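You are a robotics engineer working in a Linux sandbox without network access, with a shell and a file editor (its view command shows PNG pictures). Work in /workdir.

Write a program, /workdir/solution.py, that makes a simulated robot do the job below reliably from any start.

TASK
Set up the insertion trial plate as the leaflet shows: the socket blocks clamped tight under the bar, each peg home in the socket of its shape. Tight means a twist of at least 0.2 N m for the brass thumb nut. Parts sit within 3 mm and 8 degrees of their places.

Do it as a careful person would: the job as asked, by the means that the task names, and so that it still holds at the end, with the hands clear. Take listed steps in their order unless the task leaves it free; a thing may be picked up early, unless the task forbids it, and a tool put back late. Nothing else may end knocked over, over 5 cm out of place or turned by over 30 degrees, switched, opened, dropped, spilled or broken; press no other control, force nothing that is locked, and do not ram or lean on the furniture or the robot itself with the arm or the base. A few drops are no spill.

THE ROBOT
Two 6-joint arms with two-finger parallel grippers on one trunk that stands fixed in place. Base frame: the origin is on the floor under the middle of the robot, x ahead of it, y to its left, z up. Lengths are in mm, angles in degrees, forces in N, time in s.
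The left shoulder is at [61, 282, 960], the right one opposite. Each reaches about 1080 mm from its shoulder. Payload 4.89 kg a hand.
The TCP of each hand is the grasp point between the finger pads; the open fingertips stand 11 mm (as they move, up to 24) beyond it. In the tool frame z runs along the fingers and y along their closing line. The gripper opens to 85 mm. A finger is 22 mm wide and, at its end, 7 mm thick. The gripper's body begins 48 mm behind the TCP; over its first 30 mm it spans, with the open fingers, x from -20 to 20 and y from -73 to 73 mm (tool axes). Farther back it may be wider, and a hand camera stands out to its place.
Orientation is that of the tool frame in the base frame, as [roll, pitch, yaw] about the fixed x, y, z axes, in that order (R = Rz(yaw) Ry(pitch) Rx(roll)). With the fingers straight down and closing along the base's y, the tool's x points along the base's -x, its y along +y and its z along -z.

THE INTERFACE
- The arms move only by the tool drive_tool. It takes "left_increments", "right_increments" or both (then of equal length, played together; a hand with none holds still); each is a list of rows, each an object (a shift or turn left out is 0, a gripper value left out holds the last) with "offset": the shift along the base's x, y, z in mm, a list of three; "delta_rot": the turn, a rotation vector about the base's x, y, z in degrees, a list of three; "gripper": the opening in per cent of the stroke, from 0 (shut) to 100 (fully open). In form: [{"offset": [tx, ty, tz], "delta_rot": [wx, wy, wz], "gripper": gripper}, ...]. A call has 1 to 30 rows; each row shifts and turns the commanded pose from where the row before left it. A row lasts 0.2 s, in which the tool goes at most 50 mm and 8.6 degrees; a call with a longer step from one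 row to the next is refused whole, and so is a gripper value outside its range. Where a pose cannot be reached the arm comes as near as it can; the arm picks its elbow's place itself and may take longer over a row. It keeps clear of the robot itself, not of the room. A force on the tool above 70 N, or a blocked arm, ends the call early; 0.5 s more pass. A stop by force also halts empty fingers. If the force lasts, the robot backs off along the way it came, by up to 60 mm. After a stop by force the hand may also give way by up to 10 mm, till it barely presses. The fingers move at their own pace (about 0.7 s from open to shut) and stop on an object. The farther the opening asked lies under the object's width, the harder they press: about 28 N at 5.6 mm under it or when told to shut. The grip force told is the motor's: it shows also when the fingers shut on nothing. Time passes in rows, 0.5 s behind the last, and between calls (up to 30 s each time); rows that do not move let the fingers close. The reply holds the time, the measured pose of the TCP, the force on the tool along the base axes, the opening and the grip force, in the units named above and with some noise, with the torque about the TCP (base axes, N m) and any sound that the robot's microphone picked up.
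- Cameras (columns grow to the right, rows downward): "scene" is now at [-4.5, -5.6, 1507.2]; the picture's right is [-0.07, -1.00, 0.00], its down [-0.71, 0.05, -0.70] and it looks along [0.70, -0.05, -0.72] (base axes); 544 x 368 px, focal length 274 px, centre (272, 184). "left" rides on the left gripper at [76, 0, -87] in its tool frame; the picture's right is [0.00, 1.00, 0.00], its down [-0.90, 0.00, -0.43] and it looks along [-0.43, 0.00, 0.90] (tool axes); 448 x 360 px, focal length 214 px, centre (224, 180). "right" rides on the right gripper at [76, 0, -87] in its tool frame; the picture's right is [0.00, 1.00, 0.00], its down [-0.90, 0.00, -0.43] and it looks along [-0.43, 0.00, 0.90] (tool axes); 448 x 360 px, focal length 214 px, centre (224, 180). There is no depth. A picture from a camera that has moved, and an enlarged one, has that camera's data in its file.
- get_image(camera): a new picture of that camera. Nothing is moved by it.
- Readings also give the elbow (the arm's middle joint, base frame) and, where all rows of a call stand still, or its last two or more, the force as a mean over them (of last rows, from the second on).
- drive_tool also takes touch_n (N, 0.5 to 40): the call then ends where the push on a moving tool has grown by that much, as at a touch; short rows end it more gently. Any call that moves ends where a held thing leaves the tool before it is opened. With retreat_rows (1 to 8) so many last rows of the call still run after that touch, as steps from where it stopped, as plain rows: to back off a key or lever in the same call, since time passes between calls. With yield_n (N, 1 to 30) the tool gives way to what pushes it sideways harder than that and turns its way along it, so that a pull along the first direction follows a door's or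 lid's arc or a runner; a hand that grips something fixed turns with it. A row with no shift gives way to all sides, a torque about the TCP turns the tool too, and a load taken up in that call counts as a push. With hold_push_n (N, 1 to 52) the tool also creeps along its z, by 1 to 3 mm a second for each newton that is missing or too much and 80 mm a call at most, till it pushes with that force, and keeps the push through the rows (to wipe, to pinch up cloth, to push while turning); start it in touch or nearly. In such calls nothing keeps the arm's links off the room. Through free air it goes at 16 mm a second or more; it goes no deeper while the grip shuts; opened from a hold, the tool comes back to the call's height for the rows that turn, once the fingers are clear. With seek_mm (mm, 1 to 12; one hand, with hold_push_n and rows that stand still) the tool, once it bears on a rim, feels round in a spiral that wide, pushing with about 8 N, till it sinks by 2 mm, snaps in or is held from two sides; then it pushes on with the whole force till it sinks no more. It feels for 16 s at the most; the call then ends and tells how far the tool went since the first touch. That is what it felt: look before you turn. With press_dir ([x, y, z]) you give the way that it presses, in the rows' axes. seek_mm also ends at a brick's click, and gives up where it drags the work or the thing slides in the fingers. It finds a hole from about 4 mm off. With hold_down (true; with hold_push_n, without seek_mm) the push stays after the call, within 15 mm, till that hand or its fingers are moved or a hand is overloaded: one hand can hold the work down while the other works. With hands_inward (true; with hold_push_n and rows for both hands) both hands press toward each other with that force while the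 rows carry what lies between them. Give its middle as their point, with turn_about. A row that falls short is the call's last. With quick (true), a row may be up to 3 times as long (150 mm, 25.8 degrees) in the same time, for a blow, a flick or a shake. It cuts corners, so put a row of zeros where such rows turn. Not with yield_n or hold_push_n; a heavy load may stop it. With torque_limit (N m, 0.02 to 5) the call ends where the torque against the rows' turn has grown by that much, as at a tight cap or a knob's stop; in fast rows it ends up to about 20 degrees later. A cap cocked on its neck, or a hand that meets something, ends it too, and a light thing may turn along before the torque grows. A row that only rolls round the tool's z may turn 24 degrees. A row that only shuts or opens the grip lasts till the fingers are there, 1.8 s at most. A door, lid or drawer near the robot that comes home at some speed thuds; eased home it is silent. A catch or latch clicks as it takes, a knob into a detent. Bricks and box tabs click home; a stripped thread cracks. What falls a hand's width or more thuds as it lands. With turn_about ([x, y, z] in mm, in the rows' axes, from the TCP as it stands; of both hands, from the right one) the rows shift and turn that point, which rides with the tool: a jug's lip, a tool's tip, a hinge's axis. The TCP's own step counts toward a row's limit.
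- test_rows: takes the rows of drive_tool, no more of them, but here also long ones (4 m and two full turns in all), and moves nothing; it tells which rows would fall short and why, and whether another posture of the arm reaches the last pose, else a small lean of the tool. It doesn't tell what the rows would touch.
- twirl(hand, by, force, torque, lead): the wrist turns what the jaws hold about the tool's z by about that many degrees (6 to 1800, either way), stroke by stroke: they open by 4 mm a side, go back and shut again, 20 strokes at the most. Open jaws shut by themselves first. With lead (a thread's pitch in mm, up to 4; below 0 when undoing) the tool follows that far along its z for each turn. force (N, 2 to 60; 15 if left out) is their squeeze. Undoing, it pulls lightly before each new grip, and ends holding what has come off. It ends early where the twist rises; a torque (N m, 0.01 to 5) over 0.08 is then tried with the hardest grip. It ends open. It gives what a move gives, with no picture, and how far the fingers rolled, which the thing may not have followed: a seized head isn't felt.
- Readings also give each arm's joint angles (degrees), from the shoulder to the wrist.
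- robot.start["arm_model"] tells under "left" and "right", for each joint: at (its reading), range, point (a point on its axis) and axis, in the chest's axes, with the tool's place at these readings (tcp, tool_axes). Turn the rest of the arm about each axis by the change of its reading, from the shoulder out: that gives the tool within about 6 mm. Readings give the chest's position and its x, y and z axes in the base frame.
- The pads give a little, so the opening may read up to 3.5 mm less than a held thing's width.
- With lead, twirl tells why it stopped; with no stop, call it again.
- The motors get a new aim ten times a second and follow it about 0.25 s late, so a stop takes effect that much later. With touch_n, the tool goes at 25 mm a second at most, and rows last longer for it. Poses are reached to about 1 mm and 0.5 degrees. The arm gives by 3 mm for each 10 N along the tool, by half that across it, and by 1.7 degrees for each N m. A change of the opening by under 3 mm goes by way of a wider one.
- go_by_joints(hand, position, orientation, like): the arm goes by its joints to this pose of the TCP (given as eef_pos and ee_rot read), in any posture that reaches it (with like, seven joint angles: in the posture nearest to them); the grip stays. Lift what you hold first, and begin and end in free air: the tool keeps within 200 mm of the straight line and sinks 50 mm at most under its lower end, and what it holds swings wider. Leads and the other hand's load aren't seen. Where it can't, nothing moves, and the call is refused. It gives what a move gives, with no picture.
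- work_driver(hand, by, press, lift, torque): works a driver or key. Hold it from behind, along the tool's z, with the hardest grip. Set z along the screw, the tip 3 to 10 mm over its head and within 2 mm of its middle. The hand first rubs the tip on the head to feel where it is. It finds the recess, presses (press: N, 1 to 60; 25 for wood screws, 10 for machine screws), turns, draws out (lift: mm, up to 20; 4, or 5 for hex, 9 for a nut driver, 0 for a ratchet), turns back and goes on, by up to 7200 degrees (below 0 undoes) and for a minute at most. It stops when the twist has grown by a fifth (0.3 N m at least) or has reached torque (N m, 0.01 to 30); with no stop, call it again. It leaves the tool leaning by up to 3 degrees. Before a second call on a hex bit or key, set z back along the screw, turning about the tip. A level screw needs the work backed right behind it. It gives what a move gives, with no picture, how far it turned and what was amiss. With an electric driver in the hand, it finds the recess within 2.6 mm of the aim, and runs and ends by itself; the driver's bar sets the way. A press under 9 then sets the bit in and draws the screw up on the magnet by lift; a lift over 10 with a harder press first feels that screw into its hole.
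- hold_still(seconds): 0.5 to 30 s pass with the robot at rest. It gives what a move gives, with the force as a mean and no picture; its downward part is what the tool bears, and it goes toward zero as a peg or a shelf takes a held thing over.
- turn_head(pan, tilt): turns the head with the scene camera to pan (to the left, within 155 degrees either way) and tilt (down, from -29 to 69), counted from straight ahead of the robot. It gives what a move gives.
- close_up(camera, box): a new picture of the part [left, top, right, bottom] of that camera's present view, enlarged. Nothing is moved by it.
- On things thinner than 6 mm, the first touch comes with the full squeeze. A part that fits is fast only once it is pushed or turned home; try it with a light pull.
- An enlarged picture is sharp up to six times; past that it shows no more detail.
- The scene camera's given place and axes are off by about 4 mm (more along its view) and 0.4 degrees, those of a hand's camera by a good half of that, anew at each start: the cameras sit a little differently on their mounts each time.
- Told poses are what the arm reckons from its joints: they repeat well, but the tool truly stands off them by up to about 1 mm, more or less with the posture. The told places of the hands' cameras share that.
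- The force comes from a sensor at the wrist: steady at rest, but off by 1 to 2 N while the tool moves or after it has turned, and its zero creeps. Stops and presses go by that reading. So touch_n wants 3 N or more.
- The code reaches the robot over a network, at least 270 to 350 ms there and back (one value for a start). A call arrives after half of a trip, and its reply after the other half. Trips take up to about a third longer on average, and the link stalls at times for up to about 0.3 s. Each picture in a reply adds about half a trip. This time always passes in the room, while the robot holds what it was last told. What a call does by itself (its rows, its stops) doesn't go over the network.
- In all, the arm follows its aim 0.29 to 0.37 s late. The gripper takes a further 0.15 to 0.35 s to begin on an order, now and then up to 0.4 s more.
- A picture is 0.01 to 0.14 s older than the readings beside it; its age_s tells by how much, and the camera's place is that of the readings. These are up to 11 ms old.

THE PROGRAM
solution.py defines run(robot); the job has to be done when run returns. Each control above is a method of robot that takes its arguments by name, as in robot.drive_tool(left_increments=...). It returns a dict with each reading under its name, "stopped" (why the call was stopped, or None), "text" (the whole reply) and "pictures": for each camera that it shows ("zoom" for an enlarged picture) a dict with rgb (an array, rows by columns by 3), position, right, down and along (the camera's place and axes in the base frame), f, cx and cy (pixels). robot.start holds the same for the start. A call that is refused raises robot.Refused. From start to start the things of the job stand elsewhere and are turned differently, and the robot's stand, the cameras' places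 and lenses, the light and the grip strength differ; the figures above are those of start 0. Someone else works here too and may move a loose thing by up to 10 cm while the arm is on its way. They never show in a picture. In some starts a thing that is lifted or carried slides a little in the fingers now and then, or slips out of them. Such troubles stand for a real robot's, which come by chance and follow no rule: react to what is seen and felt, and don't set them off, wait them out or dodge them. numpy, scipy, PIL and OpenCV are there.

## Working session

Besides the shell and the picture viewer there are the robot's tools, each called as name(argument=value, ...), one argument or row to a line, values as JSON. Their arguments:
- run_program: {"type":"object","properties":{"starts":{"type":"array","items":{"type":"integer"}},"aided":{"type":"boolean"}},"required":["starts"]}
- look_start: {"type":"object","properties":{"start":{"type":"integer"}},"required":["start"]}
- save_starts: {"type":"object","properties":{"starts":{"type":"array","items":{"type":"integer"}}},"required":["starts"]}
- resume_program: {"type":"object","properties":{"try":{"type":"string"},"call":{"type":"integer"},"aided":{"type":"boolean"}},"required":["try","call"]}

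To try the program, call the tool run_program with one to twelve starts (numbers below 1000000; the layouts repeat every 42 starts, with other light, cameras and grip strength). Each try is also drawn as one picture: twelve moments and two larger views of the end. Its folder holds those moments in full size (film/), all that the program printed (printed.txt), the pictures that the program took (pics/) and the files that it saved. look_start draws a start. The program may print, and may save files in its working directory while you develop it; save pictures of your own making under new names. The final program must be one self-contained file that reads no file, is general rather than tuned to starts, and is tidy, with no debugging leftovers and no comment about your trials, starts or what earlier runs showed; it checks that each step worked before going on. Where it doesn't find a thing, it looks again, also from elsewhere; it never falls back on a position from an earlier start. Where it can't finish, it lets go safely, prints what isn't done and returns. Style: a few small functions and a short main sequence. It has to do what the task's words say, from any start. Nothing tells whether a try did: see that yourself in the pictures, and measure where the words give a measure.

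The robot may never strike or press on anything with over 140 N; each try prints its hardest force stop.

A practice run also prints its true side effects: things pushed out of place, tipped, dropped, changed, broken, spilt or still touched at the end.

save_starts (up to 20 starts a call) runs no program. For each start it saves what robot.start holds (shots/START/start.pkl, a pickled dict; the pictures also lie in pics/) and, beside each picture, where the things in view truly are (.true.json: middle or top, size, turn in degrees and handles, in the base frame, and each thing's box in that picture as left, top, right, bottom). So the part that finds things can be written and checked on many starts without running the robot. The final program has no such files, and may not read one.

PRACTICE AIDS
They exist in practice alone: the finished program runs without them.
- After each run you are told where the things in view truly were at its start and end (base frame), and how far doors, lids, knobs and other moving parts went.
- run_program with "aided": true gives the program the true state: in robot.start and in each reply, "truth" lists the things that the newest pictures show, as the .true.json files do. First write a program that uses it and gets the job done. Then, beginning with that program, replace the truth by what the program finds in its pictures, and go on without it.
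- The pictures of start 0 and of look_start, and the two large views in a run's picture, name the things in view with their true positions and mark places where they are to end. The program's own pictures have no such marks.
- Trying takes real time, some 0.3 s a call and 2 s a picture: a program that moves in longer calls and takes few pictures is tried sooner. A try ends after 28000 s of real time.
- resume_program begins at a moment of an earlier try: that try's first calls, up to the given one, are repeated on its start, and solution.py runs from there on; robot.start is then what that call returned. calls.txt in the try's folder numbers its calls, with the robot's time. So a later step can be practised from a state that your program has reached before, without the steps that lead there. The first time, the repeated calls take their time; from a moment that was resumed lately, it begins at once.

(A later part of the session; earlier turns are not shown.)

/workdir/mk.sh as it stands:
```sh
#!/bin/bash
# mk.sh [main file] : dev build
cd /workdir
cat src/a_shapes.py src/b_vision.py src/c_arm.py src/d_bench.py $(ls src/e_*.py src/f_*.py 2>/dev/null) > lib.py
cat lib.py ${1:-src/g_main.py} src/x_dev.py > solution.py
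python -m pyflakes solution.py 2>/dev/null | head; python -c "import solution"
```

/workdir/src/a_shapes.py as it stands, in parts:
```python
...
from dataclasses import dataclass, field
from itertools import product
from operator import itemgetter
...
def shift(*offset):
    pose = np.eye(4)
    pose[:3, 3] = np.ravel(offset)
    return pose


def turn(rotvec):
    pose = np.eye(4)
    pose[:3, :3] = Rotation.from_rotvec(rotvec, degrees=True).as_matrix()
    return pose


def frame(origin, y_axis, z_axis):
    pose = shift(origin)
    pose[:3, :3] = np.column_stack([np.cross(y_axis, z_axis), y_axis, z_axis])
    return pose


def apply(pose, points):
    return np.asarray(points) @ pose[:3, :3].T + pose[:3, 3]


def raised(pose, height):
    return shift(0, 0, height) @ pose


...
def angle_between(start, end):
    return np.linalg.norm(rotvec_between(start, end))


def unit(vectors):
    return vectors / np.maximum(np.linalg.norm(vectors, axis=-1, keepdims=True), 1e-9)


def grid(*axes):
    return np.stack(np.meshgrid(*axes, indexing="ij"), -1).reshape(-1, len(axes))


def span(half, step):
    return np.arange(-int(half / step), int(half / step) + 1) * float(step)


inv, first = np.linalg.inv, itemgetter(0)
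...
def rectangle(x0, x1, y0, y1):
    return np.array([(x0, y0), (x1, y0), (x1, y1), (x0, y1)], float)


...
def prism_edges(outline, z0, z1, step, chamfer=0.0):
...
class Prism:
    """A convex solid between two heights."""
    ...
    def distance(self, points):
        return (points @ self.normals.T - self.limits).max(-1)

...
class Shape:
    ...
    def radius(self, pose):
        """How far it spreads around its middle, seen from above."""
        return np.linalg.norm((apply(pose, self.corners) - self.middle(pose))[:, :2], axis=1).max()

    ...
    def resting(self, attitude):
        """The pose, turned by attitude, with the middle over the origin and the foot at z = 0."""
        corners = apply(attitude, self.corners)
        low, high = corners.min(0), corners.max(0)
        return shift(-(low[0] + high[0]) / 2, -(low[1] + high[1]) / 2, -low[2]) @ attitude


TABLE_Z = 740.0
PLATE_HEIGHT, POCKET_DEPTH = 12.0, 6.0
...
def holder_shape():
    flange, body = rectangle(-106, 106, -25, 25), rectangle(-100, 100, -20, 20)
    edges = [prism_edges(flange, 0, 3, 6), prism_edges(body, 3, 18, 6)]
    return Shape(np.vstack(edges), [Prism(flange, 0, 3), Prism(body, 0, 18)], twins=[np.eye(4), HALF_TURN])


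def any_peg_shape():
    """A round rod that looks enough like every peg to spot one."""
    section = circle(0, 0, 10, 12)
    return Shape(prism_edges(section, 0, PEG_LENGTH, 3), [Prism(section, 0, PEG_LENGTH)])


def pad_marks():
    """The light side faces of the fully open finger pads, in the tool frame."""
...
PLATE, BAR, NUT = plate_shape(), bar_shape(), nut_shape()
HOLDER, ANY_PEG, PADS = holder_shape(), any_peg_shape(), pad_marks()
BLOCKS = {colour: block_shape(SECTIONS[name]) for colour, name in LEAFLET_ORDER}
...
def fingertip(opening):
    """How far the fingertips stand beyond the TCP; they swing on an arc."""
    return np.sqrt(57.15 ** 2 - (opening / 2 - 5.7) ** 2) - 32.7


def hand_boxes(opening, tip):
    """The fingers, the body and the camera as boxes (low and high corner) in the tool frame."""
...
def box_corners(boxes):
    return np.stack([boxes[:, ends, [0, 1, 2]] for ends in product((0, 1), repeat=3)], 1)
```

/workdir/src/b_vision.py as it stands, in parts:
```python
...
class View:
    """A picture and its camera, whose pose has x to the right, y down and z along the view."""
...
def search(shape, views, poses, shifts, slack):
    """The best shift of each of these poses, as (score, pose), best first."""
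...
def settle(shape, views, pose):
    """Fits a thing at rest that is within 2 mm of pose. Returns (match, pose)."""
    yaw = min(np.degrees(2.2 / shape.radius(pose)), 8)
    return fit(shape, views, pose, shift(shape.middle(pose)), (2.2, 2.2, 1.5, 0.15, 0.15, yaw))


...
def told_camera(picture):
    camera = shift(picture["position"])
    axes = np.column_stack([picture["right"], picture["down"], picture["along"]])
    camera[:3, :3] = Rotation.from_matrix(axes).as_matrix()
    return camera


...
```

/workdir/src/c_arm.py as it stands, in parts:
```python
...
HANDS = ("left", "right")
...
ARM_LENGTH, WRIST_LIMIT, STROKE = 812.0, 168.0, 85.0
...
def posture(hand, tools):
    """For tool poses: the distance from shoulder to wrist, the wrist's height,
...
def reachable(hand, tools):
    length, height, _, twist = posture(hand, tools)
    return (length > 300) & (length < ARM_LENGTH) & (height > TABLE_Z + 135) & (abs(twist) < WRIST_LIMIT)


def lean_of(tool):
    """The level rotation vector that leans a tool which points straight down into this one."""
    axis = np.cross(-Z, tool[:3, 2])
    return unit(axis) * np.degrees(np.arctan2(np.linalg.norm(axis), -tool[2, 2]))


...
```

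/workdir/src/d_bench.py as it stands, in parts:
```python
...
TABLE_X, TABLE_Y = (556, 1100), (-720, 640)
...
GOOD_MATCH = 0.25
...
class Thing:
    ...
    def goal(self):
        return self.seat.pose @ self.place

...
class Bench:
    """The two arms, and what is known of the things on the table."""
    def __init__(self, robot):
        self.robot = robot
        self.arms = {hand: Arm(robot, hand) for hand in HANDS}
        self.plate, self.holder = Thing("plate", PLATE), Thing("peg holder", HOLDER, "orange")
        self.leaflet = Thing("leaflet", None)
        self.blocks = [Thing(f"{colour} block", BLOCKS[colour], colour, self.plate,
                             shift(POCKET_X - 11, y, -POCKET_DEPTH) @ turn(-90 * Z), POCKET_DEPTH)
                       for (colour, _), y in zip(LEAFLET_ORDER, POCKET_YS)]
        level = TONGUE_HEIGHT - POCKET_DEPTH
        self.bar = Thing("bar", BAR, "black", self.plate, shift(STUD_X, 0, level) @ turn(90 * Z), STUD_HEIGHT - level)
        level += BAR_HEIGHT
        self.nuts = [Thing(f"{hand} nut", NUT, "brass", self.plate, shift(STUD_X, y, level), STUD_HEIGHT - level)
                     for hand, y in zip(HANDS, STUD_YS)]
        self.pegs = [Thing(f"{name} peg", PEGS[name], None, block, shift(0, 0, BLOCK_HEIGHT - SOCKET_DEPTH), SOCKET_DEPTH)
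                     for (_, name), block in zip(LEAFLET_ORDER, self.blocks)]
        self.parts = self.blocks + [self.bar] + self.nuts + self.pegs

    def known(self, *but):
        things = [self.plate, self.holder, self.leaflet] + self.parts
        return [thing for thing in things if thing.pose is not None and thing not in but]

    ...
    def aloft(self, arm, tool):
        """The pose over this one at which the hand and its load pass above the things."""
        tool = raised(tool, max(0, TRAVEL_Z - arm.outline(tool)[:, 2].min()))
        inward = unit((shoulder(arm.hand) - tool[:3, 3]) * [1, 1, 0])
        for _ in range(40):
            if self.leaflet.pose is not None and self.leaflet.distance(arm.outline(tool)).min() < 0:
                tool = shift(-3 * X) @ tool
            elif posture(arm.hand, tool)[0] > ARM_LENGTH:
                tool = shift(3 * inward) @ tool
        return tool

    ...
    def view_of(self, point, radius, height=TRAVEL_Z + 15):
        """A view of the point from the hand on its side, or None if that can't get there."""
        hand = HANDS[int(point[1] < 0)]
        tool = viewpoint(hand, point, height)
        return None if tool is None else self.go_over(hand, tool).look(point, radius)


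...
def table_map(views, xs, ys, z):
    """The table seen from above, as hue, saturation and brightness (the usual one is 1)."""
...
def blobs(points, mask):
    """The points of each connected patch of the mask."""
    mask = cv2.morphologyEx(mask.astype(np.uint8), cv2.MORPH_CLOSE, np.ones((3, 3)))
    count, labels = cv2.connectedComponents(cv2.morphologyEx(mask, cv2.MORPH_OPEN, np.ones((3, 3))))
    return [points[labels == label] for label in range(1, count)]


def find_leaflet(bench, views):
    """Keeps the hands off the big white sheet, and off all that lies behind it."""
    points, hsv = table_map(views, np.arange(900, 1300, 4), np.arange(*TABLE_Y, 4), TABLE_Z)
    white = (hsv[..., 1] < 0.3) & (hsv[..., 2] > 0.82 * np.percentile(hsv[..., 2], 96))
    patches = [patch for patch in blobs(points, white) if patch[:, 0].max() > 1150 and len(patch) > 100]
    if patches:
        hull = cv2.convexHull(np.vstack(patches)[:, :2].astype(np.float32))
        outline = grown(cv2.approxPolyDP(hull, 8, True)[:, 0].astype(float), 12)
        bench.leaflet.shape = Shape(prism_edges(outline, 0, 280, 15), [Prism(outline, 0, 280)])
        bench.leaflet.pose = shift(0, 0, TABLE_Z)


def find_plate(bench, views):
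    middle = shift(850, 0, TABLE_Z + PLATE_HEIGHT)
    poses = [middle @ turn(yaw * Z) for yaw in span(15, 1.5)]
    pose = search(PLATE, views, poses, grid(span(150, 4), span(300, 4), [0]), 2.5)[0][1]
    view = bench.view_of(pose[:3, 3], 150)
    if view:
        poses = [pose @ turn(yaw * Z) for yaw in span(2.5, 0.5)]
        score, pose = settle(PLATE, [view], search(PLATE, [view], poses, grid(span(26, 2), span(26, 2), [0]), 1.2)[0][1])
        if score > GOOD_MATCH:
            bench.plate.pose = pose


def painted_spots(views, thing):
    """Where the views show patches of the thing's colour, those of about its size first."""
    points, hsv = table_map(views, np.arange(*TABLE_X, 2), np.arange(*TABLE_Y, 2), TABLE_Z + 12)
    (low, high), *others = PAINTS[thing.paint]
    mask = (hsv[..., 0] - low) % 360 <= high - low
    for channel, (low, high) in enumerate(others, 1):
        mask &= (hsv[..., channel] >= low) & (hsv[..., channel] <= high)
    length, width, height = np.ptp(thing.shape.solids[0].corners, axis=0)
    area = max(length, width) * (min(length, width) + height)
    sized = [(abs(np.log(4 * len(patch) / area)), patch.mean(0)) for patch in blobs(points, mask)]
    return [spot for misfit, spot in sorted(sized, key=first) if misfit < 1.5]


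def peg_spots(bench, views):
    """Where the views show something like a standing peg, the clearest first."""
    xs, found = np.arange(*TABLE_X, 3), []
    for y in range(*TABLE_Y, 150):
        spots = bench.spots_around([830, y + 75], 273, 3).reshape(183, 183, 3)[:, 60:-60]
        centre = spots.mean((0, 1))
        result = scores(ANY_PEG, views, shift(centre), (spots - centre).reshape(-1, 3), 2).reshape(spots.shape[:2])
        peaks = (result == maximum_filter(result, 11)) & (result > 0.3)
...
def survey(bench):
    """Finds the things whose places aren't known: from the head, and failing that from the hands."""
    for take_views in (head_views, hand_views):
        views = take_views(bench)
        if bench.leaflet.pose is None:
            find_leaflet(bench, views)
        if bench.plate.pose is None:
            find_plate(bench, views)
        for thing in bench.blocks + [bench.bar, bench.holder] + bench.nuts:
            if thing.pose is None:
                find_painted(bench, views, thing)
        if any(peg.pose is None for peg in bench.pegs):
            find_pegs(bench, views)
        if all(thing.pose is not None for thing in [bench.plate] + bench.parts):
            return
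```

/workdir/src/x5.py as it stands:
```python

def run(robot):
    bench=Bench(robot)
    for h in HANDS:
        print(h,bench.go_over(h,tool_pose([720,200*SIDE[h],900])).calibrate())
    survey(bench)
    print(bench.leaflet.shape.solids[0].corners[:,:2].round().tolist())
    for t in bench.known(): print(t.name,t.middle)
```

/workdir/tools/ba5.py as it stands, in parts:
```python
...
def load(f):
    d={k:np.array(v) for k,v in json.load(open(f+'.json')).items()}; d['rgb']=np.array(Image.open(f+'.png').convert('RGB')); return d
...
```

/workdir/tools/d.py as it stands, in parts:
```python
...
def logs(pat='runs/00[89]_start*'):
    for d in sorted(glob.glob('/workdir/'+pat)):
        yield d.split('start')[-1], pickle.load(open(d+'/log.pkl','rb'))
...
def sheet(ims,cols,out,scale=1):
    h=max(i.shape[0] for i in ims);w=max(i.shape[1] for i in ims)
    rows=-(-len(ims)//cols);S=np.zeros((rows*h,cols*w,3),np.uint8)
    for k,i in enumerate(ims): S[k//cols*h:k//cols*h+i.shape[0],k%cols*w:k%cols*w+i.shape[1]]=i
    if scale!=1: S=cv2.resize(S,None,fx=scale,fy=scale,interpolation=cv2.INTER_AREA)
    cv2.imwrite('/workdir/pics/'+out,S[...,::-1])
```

```bash
cd /workdir/tools; python - <<'EOF'
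from d import *
import json
for i in range(20):
    for f in glob.glob(f'/workdir/shots/{i}/pics/*scene.true.json'):
        T=json.load(open(f)); T=T if isinstance(T,list) else T.get('things',T)
        for t in T:
            if 'leaf' in t['name']: print(i,t)
ims=[]
for s,L in logs():
    if s in('48','53','0'):
        ims.append(cv2.resize(L[0]['pic']['rgb'][40:220,150:400],None,fx=2,fy=2,interpolation=cv2.INTER_CUBIC))
    for e in L:
        for t in (e['truth'] if isinstance(e['truth'],list) else []):
            if 'leaf' in t['name']: print(s,t); break
sheet(ims,3,'a.png')
EOF
grep -il leaf /workdir/start0/pics/* /workdir/shots/*/pics/*.json | head -3
```

```text
0 {'name': 'leaflet', 'centre': [1093.0, -28.0, 873.0], 'size': [420.0, 193.0, 265.0], 'yaw': -94.0, 'tilt': 0, 'foot_top_z': [740.0, 1005.0]}
0 {'name': 'leaflet', 'centre': [1093.0, -28.0, 873.0], 'size': [420.0, 193.0, 265.0], 'yaw': -94.0, 'tilt': 0, 'foot_top_z': [740.0, 1005.0]}
0 {'name': 'leaflet', 'centre': [1093.0, -28.0, 873.0], 'size': [420.0, 193.0, 265.0], 'yaw': -94.0, 'tilt': 0, 'foot_top_z': [740.0, 1005.0]}
0 {'name': 'leaflet', 'centre': [1093.0, -28.0, 873.0], 'size': [420.0, 193.0, 265.0], 'yaw': -94.0, 'tilt': 0, 'foot_top_z': [740.0, 1005.0]}
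0 {'name': 'leaflet', 'centre': [1093.0, -28.0, 873.0], 'size': [420.0, 193.0, 265.0], 'yaw': -94.0, 'tilt': 0, 'foot_top_z': [740.0, 1005.0]}
0 {'name': 'leaflet', 'centre': [1093.0, -28.0, 873.0], 'size': [420.0, 193.0, 265.0], 'yaw': -94.0, 'tilt': 0, 'foot_top_z': [740.0, 1005.0]}
0 {'name': 'leaflet', 'centre': [1093.0, -28.0, 873.0], 'size': [420.0, 193.0, 265.0], 'yaw': -94.0, 'tilt': 0, 'foot_top_z': [740.0, 1005.0]}
0 {'name': 'leaflet', 'centre': [1093.0, -28.0, 873.0], 'size': [420.0, 193.0, 265.0], 'yaw': -94.0, 'tilt': 0, 'foot_top_z': [740.0, 1005.0]}
0 {'name': 'leaflet', 'centre': [1093.0, -28.0, 873.0], 'size': [420.0, 193.0, 265.0], 'yaw': -94.0, 'tilt': 0, 'foot_top_z': [740.0, 1005.0]}
0 {'name': 'leaflet', 'centre': [1093.0, -28.0, 873.0], 'size': [420.0, 193.0, 265.0], 'yaw': -94.0, 'tilt': 0, 'foot_top_z': [740.0, 1005.0]}
43 {'name': 'leaflet', 'centre': [1116.0, -166.0, 873.0], 'size': [420.0, 193.0, 265.0], 'yaw': -96.0, 'tilt': 0, 'foot_top_z': [740.0, 1005.0]}
43 {'name': 'leaflet', 'centre': [1116.0, -166.0, 873.0], 'size': [420.0, 193.0, 265.0], 'yaw': -96.0, 'tilt': 0, 'foot_top_z': [740.0, 1005.0]}
43 {'name': 'leaflet', 'centre': [1116.0, -166.0, 873.0], 'size': [420.0, 193.0, 265.0], 'yaw': -96.0, 'tilt': 0, 'foot_top_z': [740.0, 1005.0]}
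43 {'name': 'leaflet', 'centre': [1116.0, -166.0, 873.0], 'size': [420.0, 193.0, 265.0], 'yaw': -96.0, 'tilt': 0, 'foot_top_z': [740.0, 1005.0]}
43 {'name': 'leaflet', 'centre': [1116.0, -166.0, 873.0], 'size': [420.0, 193.0, 265.0], 'yaw': -96.0, 'tilt': 0, 'foot_top_z': [740.0, 1005.0]}
43 {'name': 'leaflet', 'centre': [1116.0, -166.0, 873.0], 'size': [420.0, 193.0, 265.0], 'yaw': -96.0, 'tilt': 0, 'foot_top_z': [740.0, 1005.0]}
44 {'name': 'leaflet', 'centre': [1103.0, 96.0, 873.0], 'size': [420.0, 193.0, 265.0], 'yaw': -85.0, 'tilt': 0, 'foot_top_z': [740.0, 1005.0]}
44 {'name': 'leaflet', 'centre': [1103.0, 96.0, 873.0], 'size': [420.0, 193.0, 265.0], 'yaw': -85.0, 'tilt': 0, 'foot_top_z': [740.0, 1005.0]}
44 {'name': 'leaflet', 'centre': [1103.0, 96.0, 873.0], 'size': [420.0, 193.0, 265.0], 'yaw': -85.0, 'tilt': 0, 'foot_top_z': [740.0, 1005.0]}
44 {'name': 'leaflet', 'centre': [1103.0, 96.0, 873.0], 'size': [420.0, 193.0, 265.0], 'yaw': -85.0, 'tilt': 0, 'foot_top_z': [740.0, 1005.0]}
44 {'name': 'leaflet', 'centre': [1103.0, 96.0, 873.0], 'size': [420.0, 193.0, 265.0], 'yaw': -85.0, 'tilt': 0, 'foot_top_z': [740.0, 1005.0]}
44 {'name': 'leaflet', 'centre': [1103.0, 96.0, 873.0], 'size': [420.0, 193.0, 265.0], 'yaw': -85.0, 'tilt': 0, 'foot_top_z': [740.0, 1005.0]}
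44 {'name': 'leaflet', 'centre': [1103.0, 96.0, 873.0], 'size': [420.0, 193.0, 265.0], 'yaw': -85.0, 'tilt': 0, 'foot_top_z': [740.0, 1005.0]}
44 {'name': 'leaflet', 'centre': [1103.0, 96.0, 873.0], 'size': [420.0, 193.0, 265.0], 'yaw': -85.0, 'tilt': 0, 'foot_top_z': [740.0, 1005.0]}
44 {'name': 'leaflet', 'centre': [1103.0, 96.0, 873.0], 'size': [420.0, 193.0, 265.0], 'yaw': -85.0, 'tilt': 0, 'foot_top_z': [740.0, 1005.0]}
44 {'name': 'leaflet', 'centre': [1103.0, 96.0, 873.0], 'size': [420.0, 193.0, 265.0], 'yaw': -85.0, 'tilt': 0, 'foot_top_z': [740.0, 1005.0]}
45 {'name': 'leaflet', 'centre': [1082.0, -96.0, 873.0], 'size': [420.0, 193.0, 265.0], 'yaw': -91.0, 'tilt': 0, 'foot_top_z': [740.0, 1005.0]}
45 {'name': 'leaflet', 'centre': [1082.0, -96.0, 873.0], 'size': [420.0, 193.0, 265.0], 'yaw': -91.0, 'tilt': 0, 'foot_top_z': [740.0, 1005.0]}
45 {'name': 'leaflet', 'centre': [1082.0, -96.0, 873.0], 'size': [420.0, 193.0, 265.0], 'yaw': -91.0, 'tilt': 0, 'foot_top_z': [740.0, 1005.0]}
45 {'name': 'leaflet', 'centre': [1082.0, -96.0, 873.0], 'size': [420.0, 193.0, 265.0], 'yaw': -91.0, 'tilt': 0, 'foot_top_z': [740.0, 1005.0]}
45 {'name': 'leaflet', 'centre': [1082.0, -96.0, 873.0], 'size': [420.0, 193.0, 265.0], 'yaw': -91.0, 'tilt': 0, 'foot_top_z': [740.0, 1005.0]}
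45 {'name': 'leaflet', 'centre': [1082.0, -96.0, 873.0], 'size': [420.0, 193.0, 265.0], 'yaw': -91.0, 'tilt': 0, 'foot_top_z': [740.0, 1005.0]}
45 {'name': 'leaflet', 'centre': [1082.0, -96.0, 873.0], 'size': [420.0, 193.0, 265.0], 'yaw': -91.0, 'tilt': 0, 'foot_top_z': [740.0, 1005.0]}
45 {'name': 'leaflet', 'centre': [1082.0, -96.0, 873.0], 'size': [420.0, 193.0, 265.0], 'yaw': -91.0, 'tilt': 0, 'foot_top_z': [740.0, 1005.0]}
45 {'name': 'leaflet', 'centre': [1082.0, -96.0, 873.0], 'size': [420.0, 193.0, 265.0], 'yaw': -91.0, 'tilt': 0, 'foot_top_z': [740.0, 1005.0]}
45 {'name': 'leaflet', 'centre': [1082.0, -96.0, 873.0], 'size': [420.0, 193.0, 265.0], 'yaw': -91.0, 'tilt': 0, 'foot_top_z': [740.0, 1005.0]}
46 {'name': 'leaflet', 'centre': [1165.0, -50.0, 873.0], 'size': [420.0, 193.0, 265.0], 'yaw': -79.0, 'tilt': 0, 'foot_top_z': [740.0, 1005.0]}
46 {'name': 'leaflet', 'centre': [1165.0, -50.0, 873.0], 'size': [420.0, 193.0, 265.0], 'yaw': -79.0, 'tilt': 0, 'foot_top_z': [740.0, 1005.0]}
46 {'name': 'leaflet', 'centre': [1165.0, -50.0, 873.0], 'size': [420.0, 193.0, 265.0], 'yaw': -79.0, 'tilt': 0, 'foot_top_z': [740.0, 1005.0]}
46 {'name': 'leaflet', 'centre': [1165.0, -50.0, 873.0], 'size': [420.0, 193.0, 265.0], 'yaw': -79.0, 'tilt': 0, 'foot_top_z': [740.0, 1005.0]}
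46 {'name': 'leaflet', 'centre': [1165.0, -50.0, 873.0], 'size': [420.0, 193.0, 265.0], 'yaw': -79.0, 'tilt': 0, 'foot_top_z': [740.0, 1005.0]}
46 {'name': 'leaflet', 'centre': [1165.0, -50.0, 873.0], 'size': [420.0, 193.0, 265.0], 'yaw': -79.0, 'tilt': 0, 'foot_top_z': [740.0, 1005.0]}
46 {'name': 'leaflet', 'centre': [1165.0, -50.0, 873.0], 'size': [420.0, 193.0, 265.0], 'yaw': -79.0, 'tilt': 0, 'foot_top_z': [740.0, 1005.0]}
46 {'name': 'leaflet', 'centre': [1165.0, -50.0, 873.0], 'size': [420.0, 193.0, 265.0], 'yaw': -79.0, 'tilt': 0, 'foot_top_z': [740.0, 1005.0]}
46 {'name': 'leaflet', 'centre': [1165.0, -50.0, 873.0], 'size': [420.0, 193.0, 265.0], 'yaw': -79.0, 'tilt': 0, 'foot_top_z': [740.0, 1005.0]}
46 {'name': 'leaflet', 'centre': [1165.0, -50.0, 873.0], 'size': [420.0, 193.0, 265.0], 'yaw': -79.0, 'tilt': 0, 'foot_top_z': [740.0, 1005.0]}
47 {'name': 'leaflet', 'centre': [1112.0, -201.0, 873.0], 'size': [420.0, 193.0, 265.0], 'yaw': -93.0, 'tilt': 0, 'foot_top_z': [740.0, 1005.0]}
47 {'name': 'leaflet', 'centre': [1112.0, -201.0, 873.0], 'size': [420.0, 193.0, 265.0], 'yaw': -93.0, 'tilt': 0, 'foot_top_z': [740.0, 1005.0]}
47 {'name': 'leaflet', 'centre': [1112.0, -201.0, 873.0], 'size': [420.0, 193.0, 265.0], 'yaw': -93.0, 'tilt': 0, 'foot_top_z': [740.0, 1005.0]}
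47 {'name': 'leaflet', 'centre': [1112.0, -201.0, 873.0], 'size': [420.0, 193.0, 265.0], 'yaw': -93.0, 'tilt': 0, 'foot_top_z': [740.0, 1005.0]}
47 {'name': 'leaflet', 'centre': [1112.0, -201.0, 873.0], 'size': [420.0, 193.0, 265.0], 'yaw': -93.0, 'tilt': 0, 'foot_top_z': [740.0, 1005.0]}
47 {'name': 'leaflet', 'centre': [1112.0, -201.0, 873.0], 'size': [420.0, 193.0, 265.0], 'yaw': -93.0, 'tilt': 0, 'foot_top_z': [740.0, 1005.0]}
48 {'name': 'leaflet', 'centre': [1023.0, 184.0, 873.0], 'size': [420.0, 193.0, 265.0], 'yaw': -82.0, 'tilt': 0, 'foot_top_z': [740.0, 1005.0]}
48 {'name': 'leaflet', 'centre': [1023.0, 184.0, 873.0], 'size': [420.0, 193.0, 265.0], 'yaw': -82.0, 'tilt': 0, 'foot_top_z': [740.0, 1005.0]}
48 {'name': 'leaflet', 'centre': [1023.0, 184.0, 873.0], 'size': [420.0, 193.0, 265.0], 'yaw': -82.0, 'tilt': 0, 'foot_top_z': [740.0, 1005.0]}
48 {'name': 'leaflet', 'centre': [1023.0, 184.0, 873.0], 'size': [420.0, 193.0, 265.0], 'yaw': -82.0, 'tilt': 0, 'foot_top_z': [740.0, 1005.0]}
48 {'name': 'leaflet', 'centre': [1023.0, 184.0, 873.0], 'size': [420.0, 193.0, 265.0], 'yaw': -82.0, 'tilt': 0, 'foot_top_z': [740.0, 1005.0]}
48 {'name': 'leaflet', 'centre': [1023.0, 184.0, 873.0], 'size': [420.0, 193.0, 265.0], 'yaw': -82.0, 'tilt': 0, 'foot_top_z': [740.0, 1005.0]}
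48 {'name': 'leaflet', 'centre': [1023.0, 184.0, 873.0], 'size': [420.0, 193.0, 265.0], 'yaw': -82.0, 'tilt': 0, 'foot_top_z': [740.0, 1005.0]}
48 {'name': 'leaflet', 'centre': [1023.0, 184.0, 873.0], 'size': [420.0, 193.0, 265.0], 'yaw': -82.0, 'tilt': 0, 'foot_top_z': [740.0, 1005.0]}
48 {'name': 'leaflet', 'centre': [1023.0, 184.0, 873.0], 'size': [420.0, 193.0, 265.0], 'yaw': -82.0, 'tilt': 0, 'foot_top_z': [740.0, 1005.0]}
48 {'name': 'leaflet', 'centre': [1023.0, 184.0, 873.0], 'size': [420.0, 193.0, 265.0], 'yaw': -82.0, 'tilt': 0, 'foot_top_z': [740.0, 1005.0]}
49 {'name': 'leaflet', 'centre': [1147.0, -43.0, 873.0], 'size': [420.0, 193.0, 265.0], 'yaw': -86.0, 'tilt': 0, 'foot_top_z': [740.0, 1005.0]}
49 {'name': 'leaflet', 'centre': [1147.0, -43.0, 873.0], 'size': [420.0, 193.0, 265.0], 'yaw': -86.0, 'tilt': 0, 'foot_top_z': [740.0, 1005.0]}
49 {'name': 'leaflet', 'centre': [1147.0, -43.0, 873.0], 'size': [420.0, 193.0, 265.0], 'yaw': -86.0, 'tilt': 0, 'foot_top_z': [740.0, 1005.0]}
49 {'name': 'leaflet', 'centre': [1147.0, -43.0, 873.0], 'size': [420.0, 193.0, 265.0], 'yaw': -86.0, 'tilt': 0, 'foot_top_z': [740.0, 1005.0]}
49 {'name': 'leaflet', 'centre': [1147.0, -43.0, 873.0], 'size': [420.0, 193.0, 265.0], 'yaw': -86.0, 'tilt': 0, 'foot_top_z': [740.0, 1005.0]}
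49 {'name': 'leaflet', 'centre': [1147.0, -43.0, 873.0], 'size': [420.0, 193.0, 265.0], 'yaw': -86.0, 'tilt': 0, 'foot_top_z': [740.0, 1005.0]}
49 {'name': 'leaflet', 'centre': [1147.0, -43.0, 873.0], 'size': [420.0, 193.0, 265.0], 'yaw': -86.0, 'tilt': 0, 'foot_top_z': [740.0, 1005.0]}
49 {'name': 'leaflet', 'centre': [1147.0, -43.0, 873.0], 'size': [420.0, 193.0, 265.0], 'yaw': -86.0, 'tilt': 0, 'foot_top_z': [740.0, 1005.0]}
49 {'name': 'leaflet', 'centre': [1147.0, -43.0, 873.0], 'size': [420.0, 193.0, 265.0], 'yaw': -86.0, 'tilt': 0, 'foot_top_z': [740.0, 1005.0]}
49 {'name': 'leaflet', 'centre': [1147.0, -43.0, 873.0], 'size': [420.0, 193.0, 265.0], 'yaw': -86.0, 'tilt': 0, 'foot_top_z': [740.0, 1005.0]}
50 {'name': 'leaflet', 'centre': [1101.0, -83.0, 873.0], 'size': [420.0, 193.0, 265.0], 'yaw': -86.0, 'tilt': 0, 'foot_top_z': [740.0, 1005.0]}
50 {'name': 'leaflet', 'centre': [1101.0, -83.0, 873.0], 'size': [420.0, 193.0, 265.0], 'yaw': -86.0, 'tilt': 0, 'foot_top_z': [740.0, 1005.0]}
50 {'name': 'leaflet', 'centre': [1101.0, -83.0, 873.0], 'size': [420.0, 193.0, 265.0], 'yaw': -86.0, 'tilt': 0, 'foot_top_z': [740.0, 1005.0]}
50 {'name': 'leaflet', 'centre': [1101.0, -83.0, 873.0], 'size': [420.0, 193.0, 265.0], 'yaw': -86.0, 'tilt': 0, 'foot_top_z': [740.0, 1005.0]}
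50 {'name': 'leaflet', 'centre': [1101.0, -83.0, 873.0], 'size': [420.0, 193.0, 265.0], 'yaw': -86.0, 'tilt': 0, 'foot_top_z': [740.0, 1005.0]}
50 {'name': 'leaflet', 'centre': [1101.0, -83.0, 873.0], 'size': [420.0, 193.0, 265.0], 'yaw': -86.0, 'tilt': 0, 'foot_top_z': [740.0, 1005.0]}
50 {'name': 'leaflet', 'centre': [1101.0, -83.0, 873.0], 'size': [420.0, 193.0, 265.0], 'yaw': -86.0, 'tilt': 0, 'foot_top_z': [740.0, 1005.0]}
50 {'name': 'leaflet', 'centre': [1101.0, -83.0, 873.0], 'size': [420.0, 193.0, 265.0], 'yaw': -86.0, 'tilt': 0, 'foot_top_z': [740.0, 1005.0]}
50 {'name': 'leaflet', 'centre': [1101.0, -83.0, 873.0], 'size': [420.0, 193.0, 265.0], 'yaw': -86.0, 'tilt': 0, 'foot_top_z': [740.0, 1005.0]}
50 {'name': 'leaflet', 'centre': [1101.0, -83.0, 873.0], 'size': [420.0, 193.0, 265.0], 'yaw': -86.0, 'tilt': 0, 'foot_top_z': [740.0, 1005.0]}
51 {'name': 'leaflet', 'centre': [1129.0, -2.0, 873.0], 'size': [420.0, 193.0, 265.0], 'yaw': -82.0, 'tilt': 0, 'foot_top_z': [740.0, 1005.0]}
51 {'name': 'leaflet', 'centre': [1129.0, -2.0, 873.0], 'size': [420.0, 193.0, 265.0], 'yaw': -82.0, 'tilt': 0, 'foot_top_z': [740.0, 1005.0]}
51 {'name': 'leaflet', 'centre': [1129.0, -2.0, 873.0], 'size': [420.0, 193.0, 265.0], 'yaw': -82.0, 'tilt': 0, 'foot_top_z': [740.0, 1005.0]}
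51 {'name': 'leaflet', 'centre': [1129.0, -2.0, 873.0], 'size': [420.0, 193.0, 265.0], 'yaw': -82.0, 'tilt': 0, 'foot_top_z': [740.0, 1005.0]}
51 {'name': 'leaflet', 'centre': [1129.0, -2.0, 873.0], 'size': [420.0, 193.0, 265.0], 'yaw': -82.0, 'tilt': 0, 'foot_top_z': [740.0, 1005.0]}
51 {'name': 'leaflet', 'centre': [1129.0, -2.0, 873.0], 'size': [420.0, 193.0, 265.0], 'yaw': -82.0, 'tilt': 0, 'foot_top_z': [740.0, 1005.0]}
51 {'name': 'leaflet', 'centre': [1129.0, -2.0, 873.0], 'size': [420.0, 193.0, 265.0], 'yaw': -82.0, 'tilt': 0, 'foot_top_z': [740.0, 1005.0]}
51 {'name': 'leaflet', 'centre': [1129.0, -2.0, 873.0], 'size': [420.0, 193.0, 265.0], 'yaw': -82.0, 'tilt': 0, 'foot_top_z': [740.0, 1005.0]}
51 {'name': 'leaflet', 'centre': [1129.0, -2.0, 873.0], 'size': [420.0, 193.0, 265.0], 'yaw': -82.0, 'tilt': 0, 'foot_top_z': [740.0, 1005.0]}
51 {'name': 'leaflet', 'centre': [1129.0, -2.0, 873.0], 'size': [420.0, 193.0, 265.0], 'yaw': -82.0, 'tilt': 0, 'foot_top_z': [740.0, 1005.0]}
52 {'name': 'leaflet', 'centre': [1099.0, 52.0, 873.0], 'size': [420.0, 193.0, 265.0], 'yaw': -96.0, 'tilt': 0, 'foot_top_z': [740.0, 1005.0]}
52 {'name': 'leaflet', 'centre': [1099.0, 52.0, 873.0], 'size': [420.0, 193.0, 265.0], 'yaw': -96.0, 'tilt': 0, 'foot_top_z': [740.0, 1005.0]}
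52 {'name': 'leaflet', 'centre': [1099.0, 52.0, 873.0], 'size': [420.0, 193.0, 265.0], 'yaw': -96.0, 'tilt': 0, 'foot_top_z': [740.0, 1005.0]}
52 {'name': 'leaflet', 'centre': [1099.0, 52.0, 873.0], 'size': [420.0, 193.0, 265.0], 'yaw': -96.0, 'tilt': 0, 'foot_top_z': [740.0, 1005.0]}
52 {'name': 'leaflet', 'centre': [1099.0, 52.0, 873.0], 'size': [420.0, 193.0, 265.0], 'yaw': -96.0, 'tilt': 0, 'foot_top_z': [740.0, 1005.0]}
52 {'name': 'leaflet', 'centre': [1099.0, 52.0, 873.0], 'size': [420.0, 193.0, 265.0], 'yaw': -96.0, 'tilt': 0, 'foot_top_z': [740.0, 1005.0]}
52 {'name': 'leaflet', 'centre': [1099.0, 52.0, 873.0], 'size': [420.0, 193.0, 265.0], 'yaw': -96.0, 'tilt': 0, 'foot_top_z': [740.0, 1005.0]}
52 {'name': 'leaflet', 'centre': [1099.0, 52.0, 873.0], 'size': [420.0, 193.0, 265.0], 'yaw': -96.0, 'tilt': 0, 'foot_top_z': [740.0, 1005.0]}
52 {'name': 'leaflet', 'centre': [1099.0, 52.0, 873.0], 'size': [420.0, 193.0, 265.0], 'yaw': -96.0, 'tilt': 0, 'foot_top_z': [740.0, 1005.0]}
52 {'name': 'leaflet', 'centre': [1099.0, 52.0, 873.0], 'size': [420.0, 193.0, 265.0], 'yaw': -96.0, 'tilt': 0, 'foot_top_z': [740.0, 1005.0]}
53 {'name': 'leaflet', 'centre': [1052.0, 165.0, 873.0], 'size': [420.0, 193.0, 265.0], 'yaw': -92.0, 'tilt': 0, 'foot_top_z': [740.0, 1005.0]}
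53 {'name': 'leaflet', 'centre': [1052.0, 165.0, 873.0], 'size': [420.0, 193.0, 265.0], 'yaw': -92.0, 'tilt': 0, 'foot_top_z': [740.0, 1005.0]}
53 {'name': 'leaflet', 'centre': [1052.0, 165.0, 873.0], 'size': [420.0, 193.0, 265.0], 'yaw': -92.0, 'tilt': 0, 'foot_top_z': [740.0, 1005.0]}
53 {'name': 'leaflet', 'centre': [1052.0, 165.0, 873.0], 'size': [420.0, 193.0, 265.0], 'yaw': -92.0, 'tilt': 0, 'foot_top_z': [740.0, 1005.0]}
53 {'name': 'leaflet', 'centre': [1052.0, 165.0, 873.0], 'size': [420.0, 193.0, 265.0], 'yaw': -92.0, 'tilt': 0, 'foot_top_z': [740.0, 1005.0]}
53 {'name': 'leaflet', 'centre': [1052.0, 165.0, 873.0], 'size': [420.0, 193.0, 265.0], 'yaw': -92.0, 'tilt': 0, 'foot_top_z': [740.0, 1005.0]}
53 {'name': 'leaflet', 'centre': [1052.0, 165.0, 873.0], 'size': [420.0, 193.0, 265.0], 'yaw': -92.0, 'tilt': 0, 'foot_top_z': [740.0, 1005.0]}
53 {'name': 'leaflet', 'centre': [1052.0, 165.0, 873.0], 'size': [420.0, 193.0, 265.0], 'yaw': -92.0, 'tilt': 0, 'foot_top_z': [740.0, 1005.0]}
53 {'name': 'leaflet', 'centre': [1052.0, 165.0, 873.0], 'size': [420.0, 193.0, 265.0], 'yaw': -92.0, 'tilt': 0, 'foot_top_z': [740.0, 1005.0]}
53 {'name': 'leaflet', 'centre': [1052.0, 165.0, 873.0], 'size': [420.0, 193.0, 265.0], 'yaw': -92.0, 'tilt': 0, 'foot_top_z': [740.0, 1005.0]}
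54 {'name': 'leaflet', 'centre': [1131.0, -127.0, 873.0], 'size': [420.0, 193.0, 265.0], 'yaw': -88.0, 'tilt': 0, 'foot_top_z': [740.0, 1005.0]}
54 {'name': 'leaflet', 'centre': [1131.0, -127.0, 873.0], 'size': [420.0, 193.0, 265.0], 'yaw': -88.0, 'tilt': 0, 'foot_top_z': [740.0, 1005.0]}
54 {'name': 'leaflet', 'centre': [1131.0, -127.0, 873.0], 'size': [420.0, 193.0, 265.0], 'yaw': -88.0, 'tilt': 0, 'foot_top_z': [740.0, 1005.0]}
54 {'name': 'leaflet', 'centre': [1131.0, -127.0, 873.0], 'size': [420.0, 193.0, 265.0], 'yaw': -88.0, 'tilt': 0, 'foot_top_z': [740.0, 1005.0]}
54 {'name': 'leaflet', 'centre': [1131.0, -127.0, 873.0], 'size': [420.0, 193.0, 265.0], 'yaw': -88.0, 'tilt': 0, 'foot_top_z': [740.0, 1005.0]}
54 {'name': 'leaflet', 'centre': [1131.0, -127.0, 873.0], 'size': [420.0, 193.0, 265.0], 'yaw': -88.0, 'tilt': 0, 'foot_top_z': [740.0, 1005.0]}
54 {'name': 'leaflet', 'centre': [1131.0, -127.0, 873.0], 'size': [420.0, 193.0, 265.0], 'yaw': -88.0, 'tilt': 0, 'foot_top_z': [740.0, 1005.0]}
54 {'name': 'leaflet', 'centre': [1131.0, -127.0, 873.0], 'size': [420.0, 193.0, 265.0], 'yaw': -88.0, 'tilt': 0, 'foot_top_z': [740.0, 1005.0]}
54 {'name': 'leaflet', 'centre': [1131.0, -127.0, 873.0], 'size': [420.0, 193.0, 265.0], 'yaw': -88.0, 'tilt': 0, 'foot_top_z': [740.0, 1005.0]}
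54 {'name': 'leaflet', 'centre': [1131.0, -127.0, 873.0], 'size': [420.0, 193.0, 265.0], 'yaw': -88.0, 'tilt': 0, 'foot_top_z': [740.0, 1005.0]}
```

View /workdir/pics/a.png

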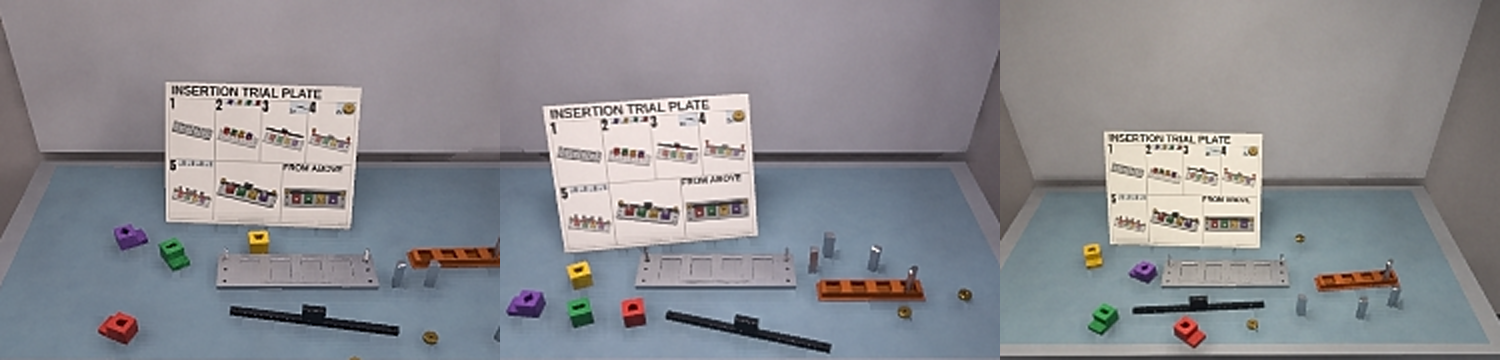

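```bash
cd /workdir && python - <<'EOF'
s=open('src/a_shapes.py').read()
s=s.replace('''def any_peg_shape():''','''def leaflet_shape():
    """The sheet, with a margin, and the room behind it; the origin is the middle of its foot."""
    outline = rectangle(-6, 150, -222, 222)
    return Shape(prism_edges(outline, 0, 305, 10), [Prism(outline, -70, 305)])


def any_peg_shape():''')
s=s.replace("HOLDER, ANY_PEG, PADS = holder_shape(), any_peg_shape(), pad_marks()","HOLDER, LEAFLET, ANY_PEG, PADS = holder_shape(), leaflet_shape(), any_peg_shape(), pad_marks()")
open('src/a_shapes.py','w').write(s)
s=open('src/d_bench.py').read()
s=s.replace('Thing("leaflet", None)','Thing("leaflet", LEAFLET)')
a=s.index("def find_leaflet");b=s.index("def painted_spots")
s=s[:a]+'''def find_plate(bench, views):
    """Also shifts the views so that they agree with the hand's close look at the plate."""
    middle = shift(850, 0, TABLE_Z + PLATE_HEIGHT)
    poses = [middle @ turn(yaw * Z) for yaw in span(15, 1.5)]
    rough = search(PLATE, views, poses, grid(span(150, 4), span(300, 4), [0]), 2.5)[0][1]
    close = bench.view_of(rough[:3, 3], 150)
    if close:
        poses = [rough @ turn(yaw * Z) for yaw in span(2.5, 0.5)]
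        pose = search(PLATE, [close], poses, grid(span(26, 2), span(26, 2), [0]), 1.2)[0][1]
        score, pose = settle(PLATE, [close], pose)
        if score > GOOD_MATCH:
            bench.plate.pose = pose
            for view in views:
                view.camera = shift((pose - rough)[:3, 3]) @ view.camera


def find_leaflet(bench, views):
    """Its foot is the near side of the big white patch; from there it leans back."""
    points, hsv = table_map(views, np.arange(880, 1300, 3), np.arange(*TABLE_Y, 3), TABLE_Z)
    white = (hsv[..., 1] < 0.3) & (hsv[..., 2] > 0.82 * np.percentile(hsv[..., 2], 96))
    behind = bench.plate.distance(points + [-20, 0, 1]) > 0
    patches = [patch for patch in blobs(points, white & behind) if np.ptp(patch[:, 1]) > 100 and len(patch) > 300]
    if patches:
        hull = cv2.convexHull(np.vstack(patches)[:, :2].astype(np.float32))
        outline = cv2.approxPolyDP(hull, 8, True)[:, 0].astype(float)
        sides = np.roll(outline, -1, 0) - outline
        near = sides[:, 1].argmin()
        foot = [*outline[near] + sides[near] / 2, TABLE_Z]
        bench.leaflet.pose = frame(foot, unit(np.append(-sides[near], 0)), Z) @ turn(25 * Y)


'''+s[b:]
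s=s.replace('''        if bench.leaflet.pose is None:
            find_leaflet(bench, views)
        if bench.plate.pose is None:
            find_plate(bench, views)
''','''        if bench.plate.pose is None:
            find_plate(bench, views)
        if bench.plate.pose is None:
            continue
        if bench.leaflet.pose is None:
            find_leaflet(bench, views)
''')
s=s.replace("self.leaflet.distance(arm.outline(tool)).min() < 0:","self.leaflet.distance(arm.outline(tool)).min() < 1:")
open('src/d_bench.py','w').write(s)
EOF
cat > src/e_plan.py <<'EOF'

# ------------------------------------------------------------------ choosing grasps

GAP = 5.0           # between each open finger and the part
MOVE_COST = 10.0    # of one more picking up and putting down


@dataclass(eq=False)
class Grasp:
    tool: np.ndarray    # in the part's frame
    width: float
    cost: float = 0.0

    @property
    def boxes(self):
        return hand_boxes(self.width + 2 * GAP, fingertip(self.width))


@cache
def grasps_of(shape):
    """All grasps: each grip of the shape, either way round, at each tilt and depth."""
    tilts = np.array([4, 8, 12, *range(18, 180, 7)])
    grasps = {}
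    for (point, closing, width), twin, side in product(shape.grips, shape.twins, (1, -1)):
        for tilt, depth in product([0, *tilts, *-tilts, 180], (10, 4)):
            along = apply(turn(tilt * closing), -Z)
            tool = twin @ frame(point - along * (fingertip(width) - depth), side * closing, along)
            grasps[tuple(np.round(tool, 1).flat)] = Grasp(tool, width, 0.15 * (10 - depth))
    return [grasp for grasp in grasps.values()
            if min(solid.distance(apply(grasp.tool, box_corners(grasp.boxes))).min() for solid in shape.solids) > 1]


def edge_points(things, centre):
    points = np.vstack([apply(thing.pose, thing.shape.edges[:, :3]) for thing in things])
    return points[np.linalg.norm(points - centre, axis=1) < 230]


def clearance(grasp, tool, things, points):
    """How far the hand keeps from the table, the things and the points on their edges."""
    boxes = grasp.boxes
    corners = apply(tool, box_corners(boxes)).reshape(-1, 3)
    local = apply(inv(tool), points)[:, None]
    outside = np.linalg.norm(np.maximum(np.maximum(boxes[:, 0] - local, local - boxes[:, 1]), 0), axis=2)
    return min(corners[:, 2].min() - TABLE_Z, outside.min(initial=99), *(thing.distance(corners).min() for thing in things))


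def reach_costs(part, grasps, poses):
    """The cost of each grasp at each pose of the part, for each hand; infinite if out of reach."""
    tools = np.array(poses)[:, None] @ np.array([grasp.tool for grasp in grasps])
    lean = np.degrees(np.arccos(np.clip(-tools[..., 2, 2], -1, 1)))
    costs = []
    for hand in HANDS:
        length, _, _, twist = posture(hand, raised(tools, 40))
        cost = lean ** 2 / 250 + (twist / 120) ** 2 + np.maximum(length - 795, 0) / 10 + [g.cost for g in grasps]
        costs.append(np.where(reachable(hand, tools) & (length < ARM_LENGTH) & (lean < 56), cost, np.inf))
    return np.stack(costs, -1), lean


def crowding_costs(bench, part, grasps, pose, wanted):
    """The cost of coming near other things with each wanted grasp at this pose of the part."""
    itself = Thing(part.name, part.shape, pose=pose)
    things = [thing for thing in bench.known(part) if thing.distance(pose[:3, 3]) < 230]
    points = edge_points(things + [itself], pose[:3, 3])
    room = np.array([clearance(grasp, pose @ grasp.tool, things + [itself], points) if want else 0
                     for grasp, want in zip(grasps, wanted)])
    return np.where(room > 1.2, 12 / np.maximum(room, 1) ** 2, np.inf)


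def free_spots(bench, part):
    """Places on the table where the part can be put down for a while, the best first."""
    spots = grid(np.arange(640, 801, 20), span(440, 20), [TABLE_Z + 5])
    room = np.min([thing.distance(spots) for thing in bench.known(part)], 0) - part.shape.radius(np.eye(4))
    worth = np.where(room > 10, np.minimum(room, 60) - abs(spots[:, 1]) / 10 - abs(spots[:, 0] - 700) / 10, -np.inf)
    chosen = []
    while len(chosen) < 5 and np.isfinite(worth.max()):
        chosen.append(spots[worth.argmax()] - 5 * Z)
        worth[np.linalg.norm(spots - chosen[-1], axis=1) < 90] = -np.inf
    return chosen


def is_upright(shape, pose):
    return max((pose @ twin)[2, 2] for twin in shape.twins) > 0.98


def stopovers(bench, part, attitudes):
    return [shift(spot) @ turn(yaw * Z) @ part.shape.resting(attitude)
            for attitude in attitudes for spot in free_spots(bench, part) for yaw in range(0, 360, 30)]


def cheapest_route(costs, ends):
    """The cheapest chain of moves from pose 0, as (grasp, pose) indices, given the cost of
    each grasp at each pose and that of ending at each pose."""
    to_go, stages = ends, []
    for _ in range(3):
        onward = costs + to_go[:, None]
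        through = costs + onward.min(0) + MOVE_COST
        stages.append((through.argmin(1), onward.argmin(0)))
        to_go = np.minimum(ends, through.min(1))
    route, pose = [], 0
    for best_grasp, best_pose in reversed(stages if np.isfinite(to_go[0]) else []):
        if not np.isfinite(ends[pose]):
            route.append((best_grasp[pose], best_pose[best_grasp[pose]]))
            pose = route[-1][1]
    return route


def plan_move(bench, part, goals):
    """The next move on the part's way to one of the goals, as (hand, grasp, pose, whether
    that is a goal), or None. A part is put down on the way if one grasp can't do it all."""
    attitudes = [np.eye(4)] + ([] if is_upright(part.shape, part.pose) else part.shape.fallen)
    poses = [part.pose] + goals + stopovers(bench, part, attitudes)
    ends = np.full(len(poses), np.inf)
    ends[1:1 + len(goals)] = [angle_between(part.pose, goal) / 90 for goal in goals]
    grasps = grasps_of(part.shape)
    costs, lean = reach_costs(part, grasps, poses)
    if part.shape is NUT and goals[0][2, 3] > TABLE_Z + 5:
        costs[np.isfinite(ends)] += 4 * lean[np.isfinite(ends), :, None]    # it is to be twirled
    checked = set()
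    while route := cheapest_route(costs.reshape(len(poses), -1), ends):
        unchecked = {0, *(index for _, index in route)} - checked
        if not unchecked:
            (grasp, hand), index = divmod(route[0][0], 2), route[0][1]
            return HANDS[hand], grasps[grasp], poses[index], len(route) == 1
        for index in unchecked:
            wanted = np.isfinite(costs[index]).any(1)
            costs[index] += crowding_costs(bench, part, grasps, poses[index], wanted)[:, None]
        checked |= unchecked
    return None
EOF
sed -i 's/^from itertools import product/from functools import cache\nfrom itertools import product/' src/a_shapes.py
./mk.sh src/x5.py; cd tools; cat > t_plan.py <<'EOF'
from d import *
class R: pass
data=[d for d in pickle.load(open('/tmp/fits.pkl','rb'))]
for s,L in logs():
    if len(sys.argv)>1 and s not in sys.argv[1:]: continue
    V=[View(e['pic'],told_camera(e['pic'])) for e in L if e['tag']=='survey']
    T=[e for e in L if e['tag']=='scene'][0]['truth']
    r=R(); r.start=pickle.load(open('/workdir/shots/0/start.pkl','rb'))
    b=Bench(r); b.view_of=lambda *a:V[1]; find_plate(b,V); find_leaflet(b,V)
    lt=[t for e in L if isinstance(e['truth'],list) for t in e['truth'] if t['name']=='leaflet'][0]
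    foot=apply(shift(lt['centre'])@turn(lt['yaw']*Z),[0,-96.5,-133])
    nuts=list(b.nuts)
    for t in sorted(T,key=lambda t:-t['centre'][1]):
        n=t['name'].split()
        th=b.holder if 'holder' in n else nuts.pop(0) if 'nut' in n else b.bar if 'bar' in n else [p for p in b.parts if p.name.startswith(n[0])][0]
        th.pose=shift(t['centre'])@turn(t['yaw']*Z)@shift(-(th.shape.corners.min(0)+th.shape.corners.max(0))/2)
    t0=time.time();out=[]
    for p in b.parts:
        if p.pose is None: continue
        txt=p.name[:3]+':'
        for i in range(4):
            m=plan_move(b,p,[p.goal@w for w in p.shape.twins])
            if m is None: txt+='NONE';break
            txt+='%s%.0f '%(m[0][0],np.linalg.norm(lean_of(m[2]@m[1].tool)));p.pose=m[2]
            if m[3]: break
        p.pose=p.goal; out.append(txt)
    print(s,(b.leaflet.pose[:2,3]-foot[:2]).round(),''.join(out),'%.0fs'%(time.time()-t0))
EOF
OMP_NUM_THREADS=1 python t_plan.py
```

```text
Traceback (most recent call last):
ValueError: not enough values to unpack (expected 2, got 0)

During handling of the above exception, another exception occurred:

Traceback (most recent call last):
  File "/workdir/tools/t_plan.py", line 9, in <module>
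    b=Bench(r); b.view_of=lambda *a:V[1]; find_plate(b,V); find_leaflet(b,V)
                                                           ~~~~~~~~~~~~^^^^^
  File "/workdir/lib.py", line 860, in find_leaflet
    behind = bench.plate.distance(points + [-20, 0, 1]) > 0
             ~~~~~~~~~~~~~~~~~~~~^^^^^^^^^^^^^^^^^^^^^^
  File "/workdir/lib.py", line 721, in distance
    local = apply(inv(self.pose), points)
                  ~~~^^^^^^^^^^^
numpy.linalg.LinAlgError: 0-dimensional array given. Array must be at least two-dimensional
```

```bash
cd /workdir/tools; sed -i 's/^class R: pass/class R: pass\nimport lib; lib.GOOD_MATCH=0/' t_plan.py; OMP_NUM_THREADS=1 python t_plan.py 2>&1 | tail -20
```

```text
Still running in the background as job /tmp/bash_jobs.1000/882373fc250c (pid 2488).
```

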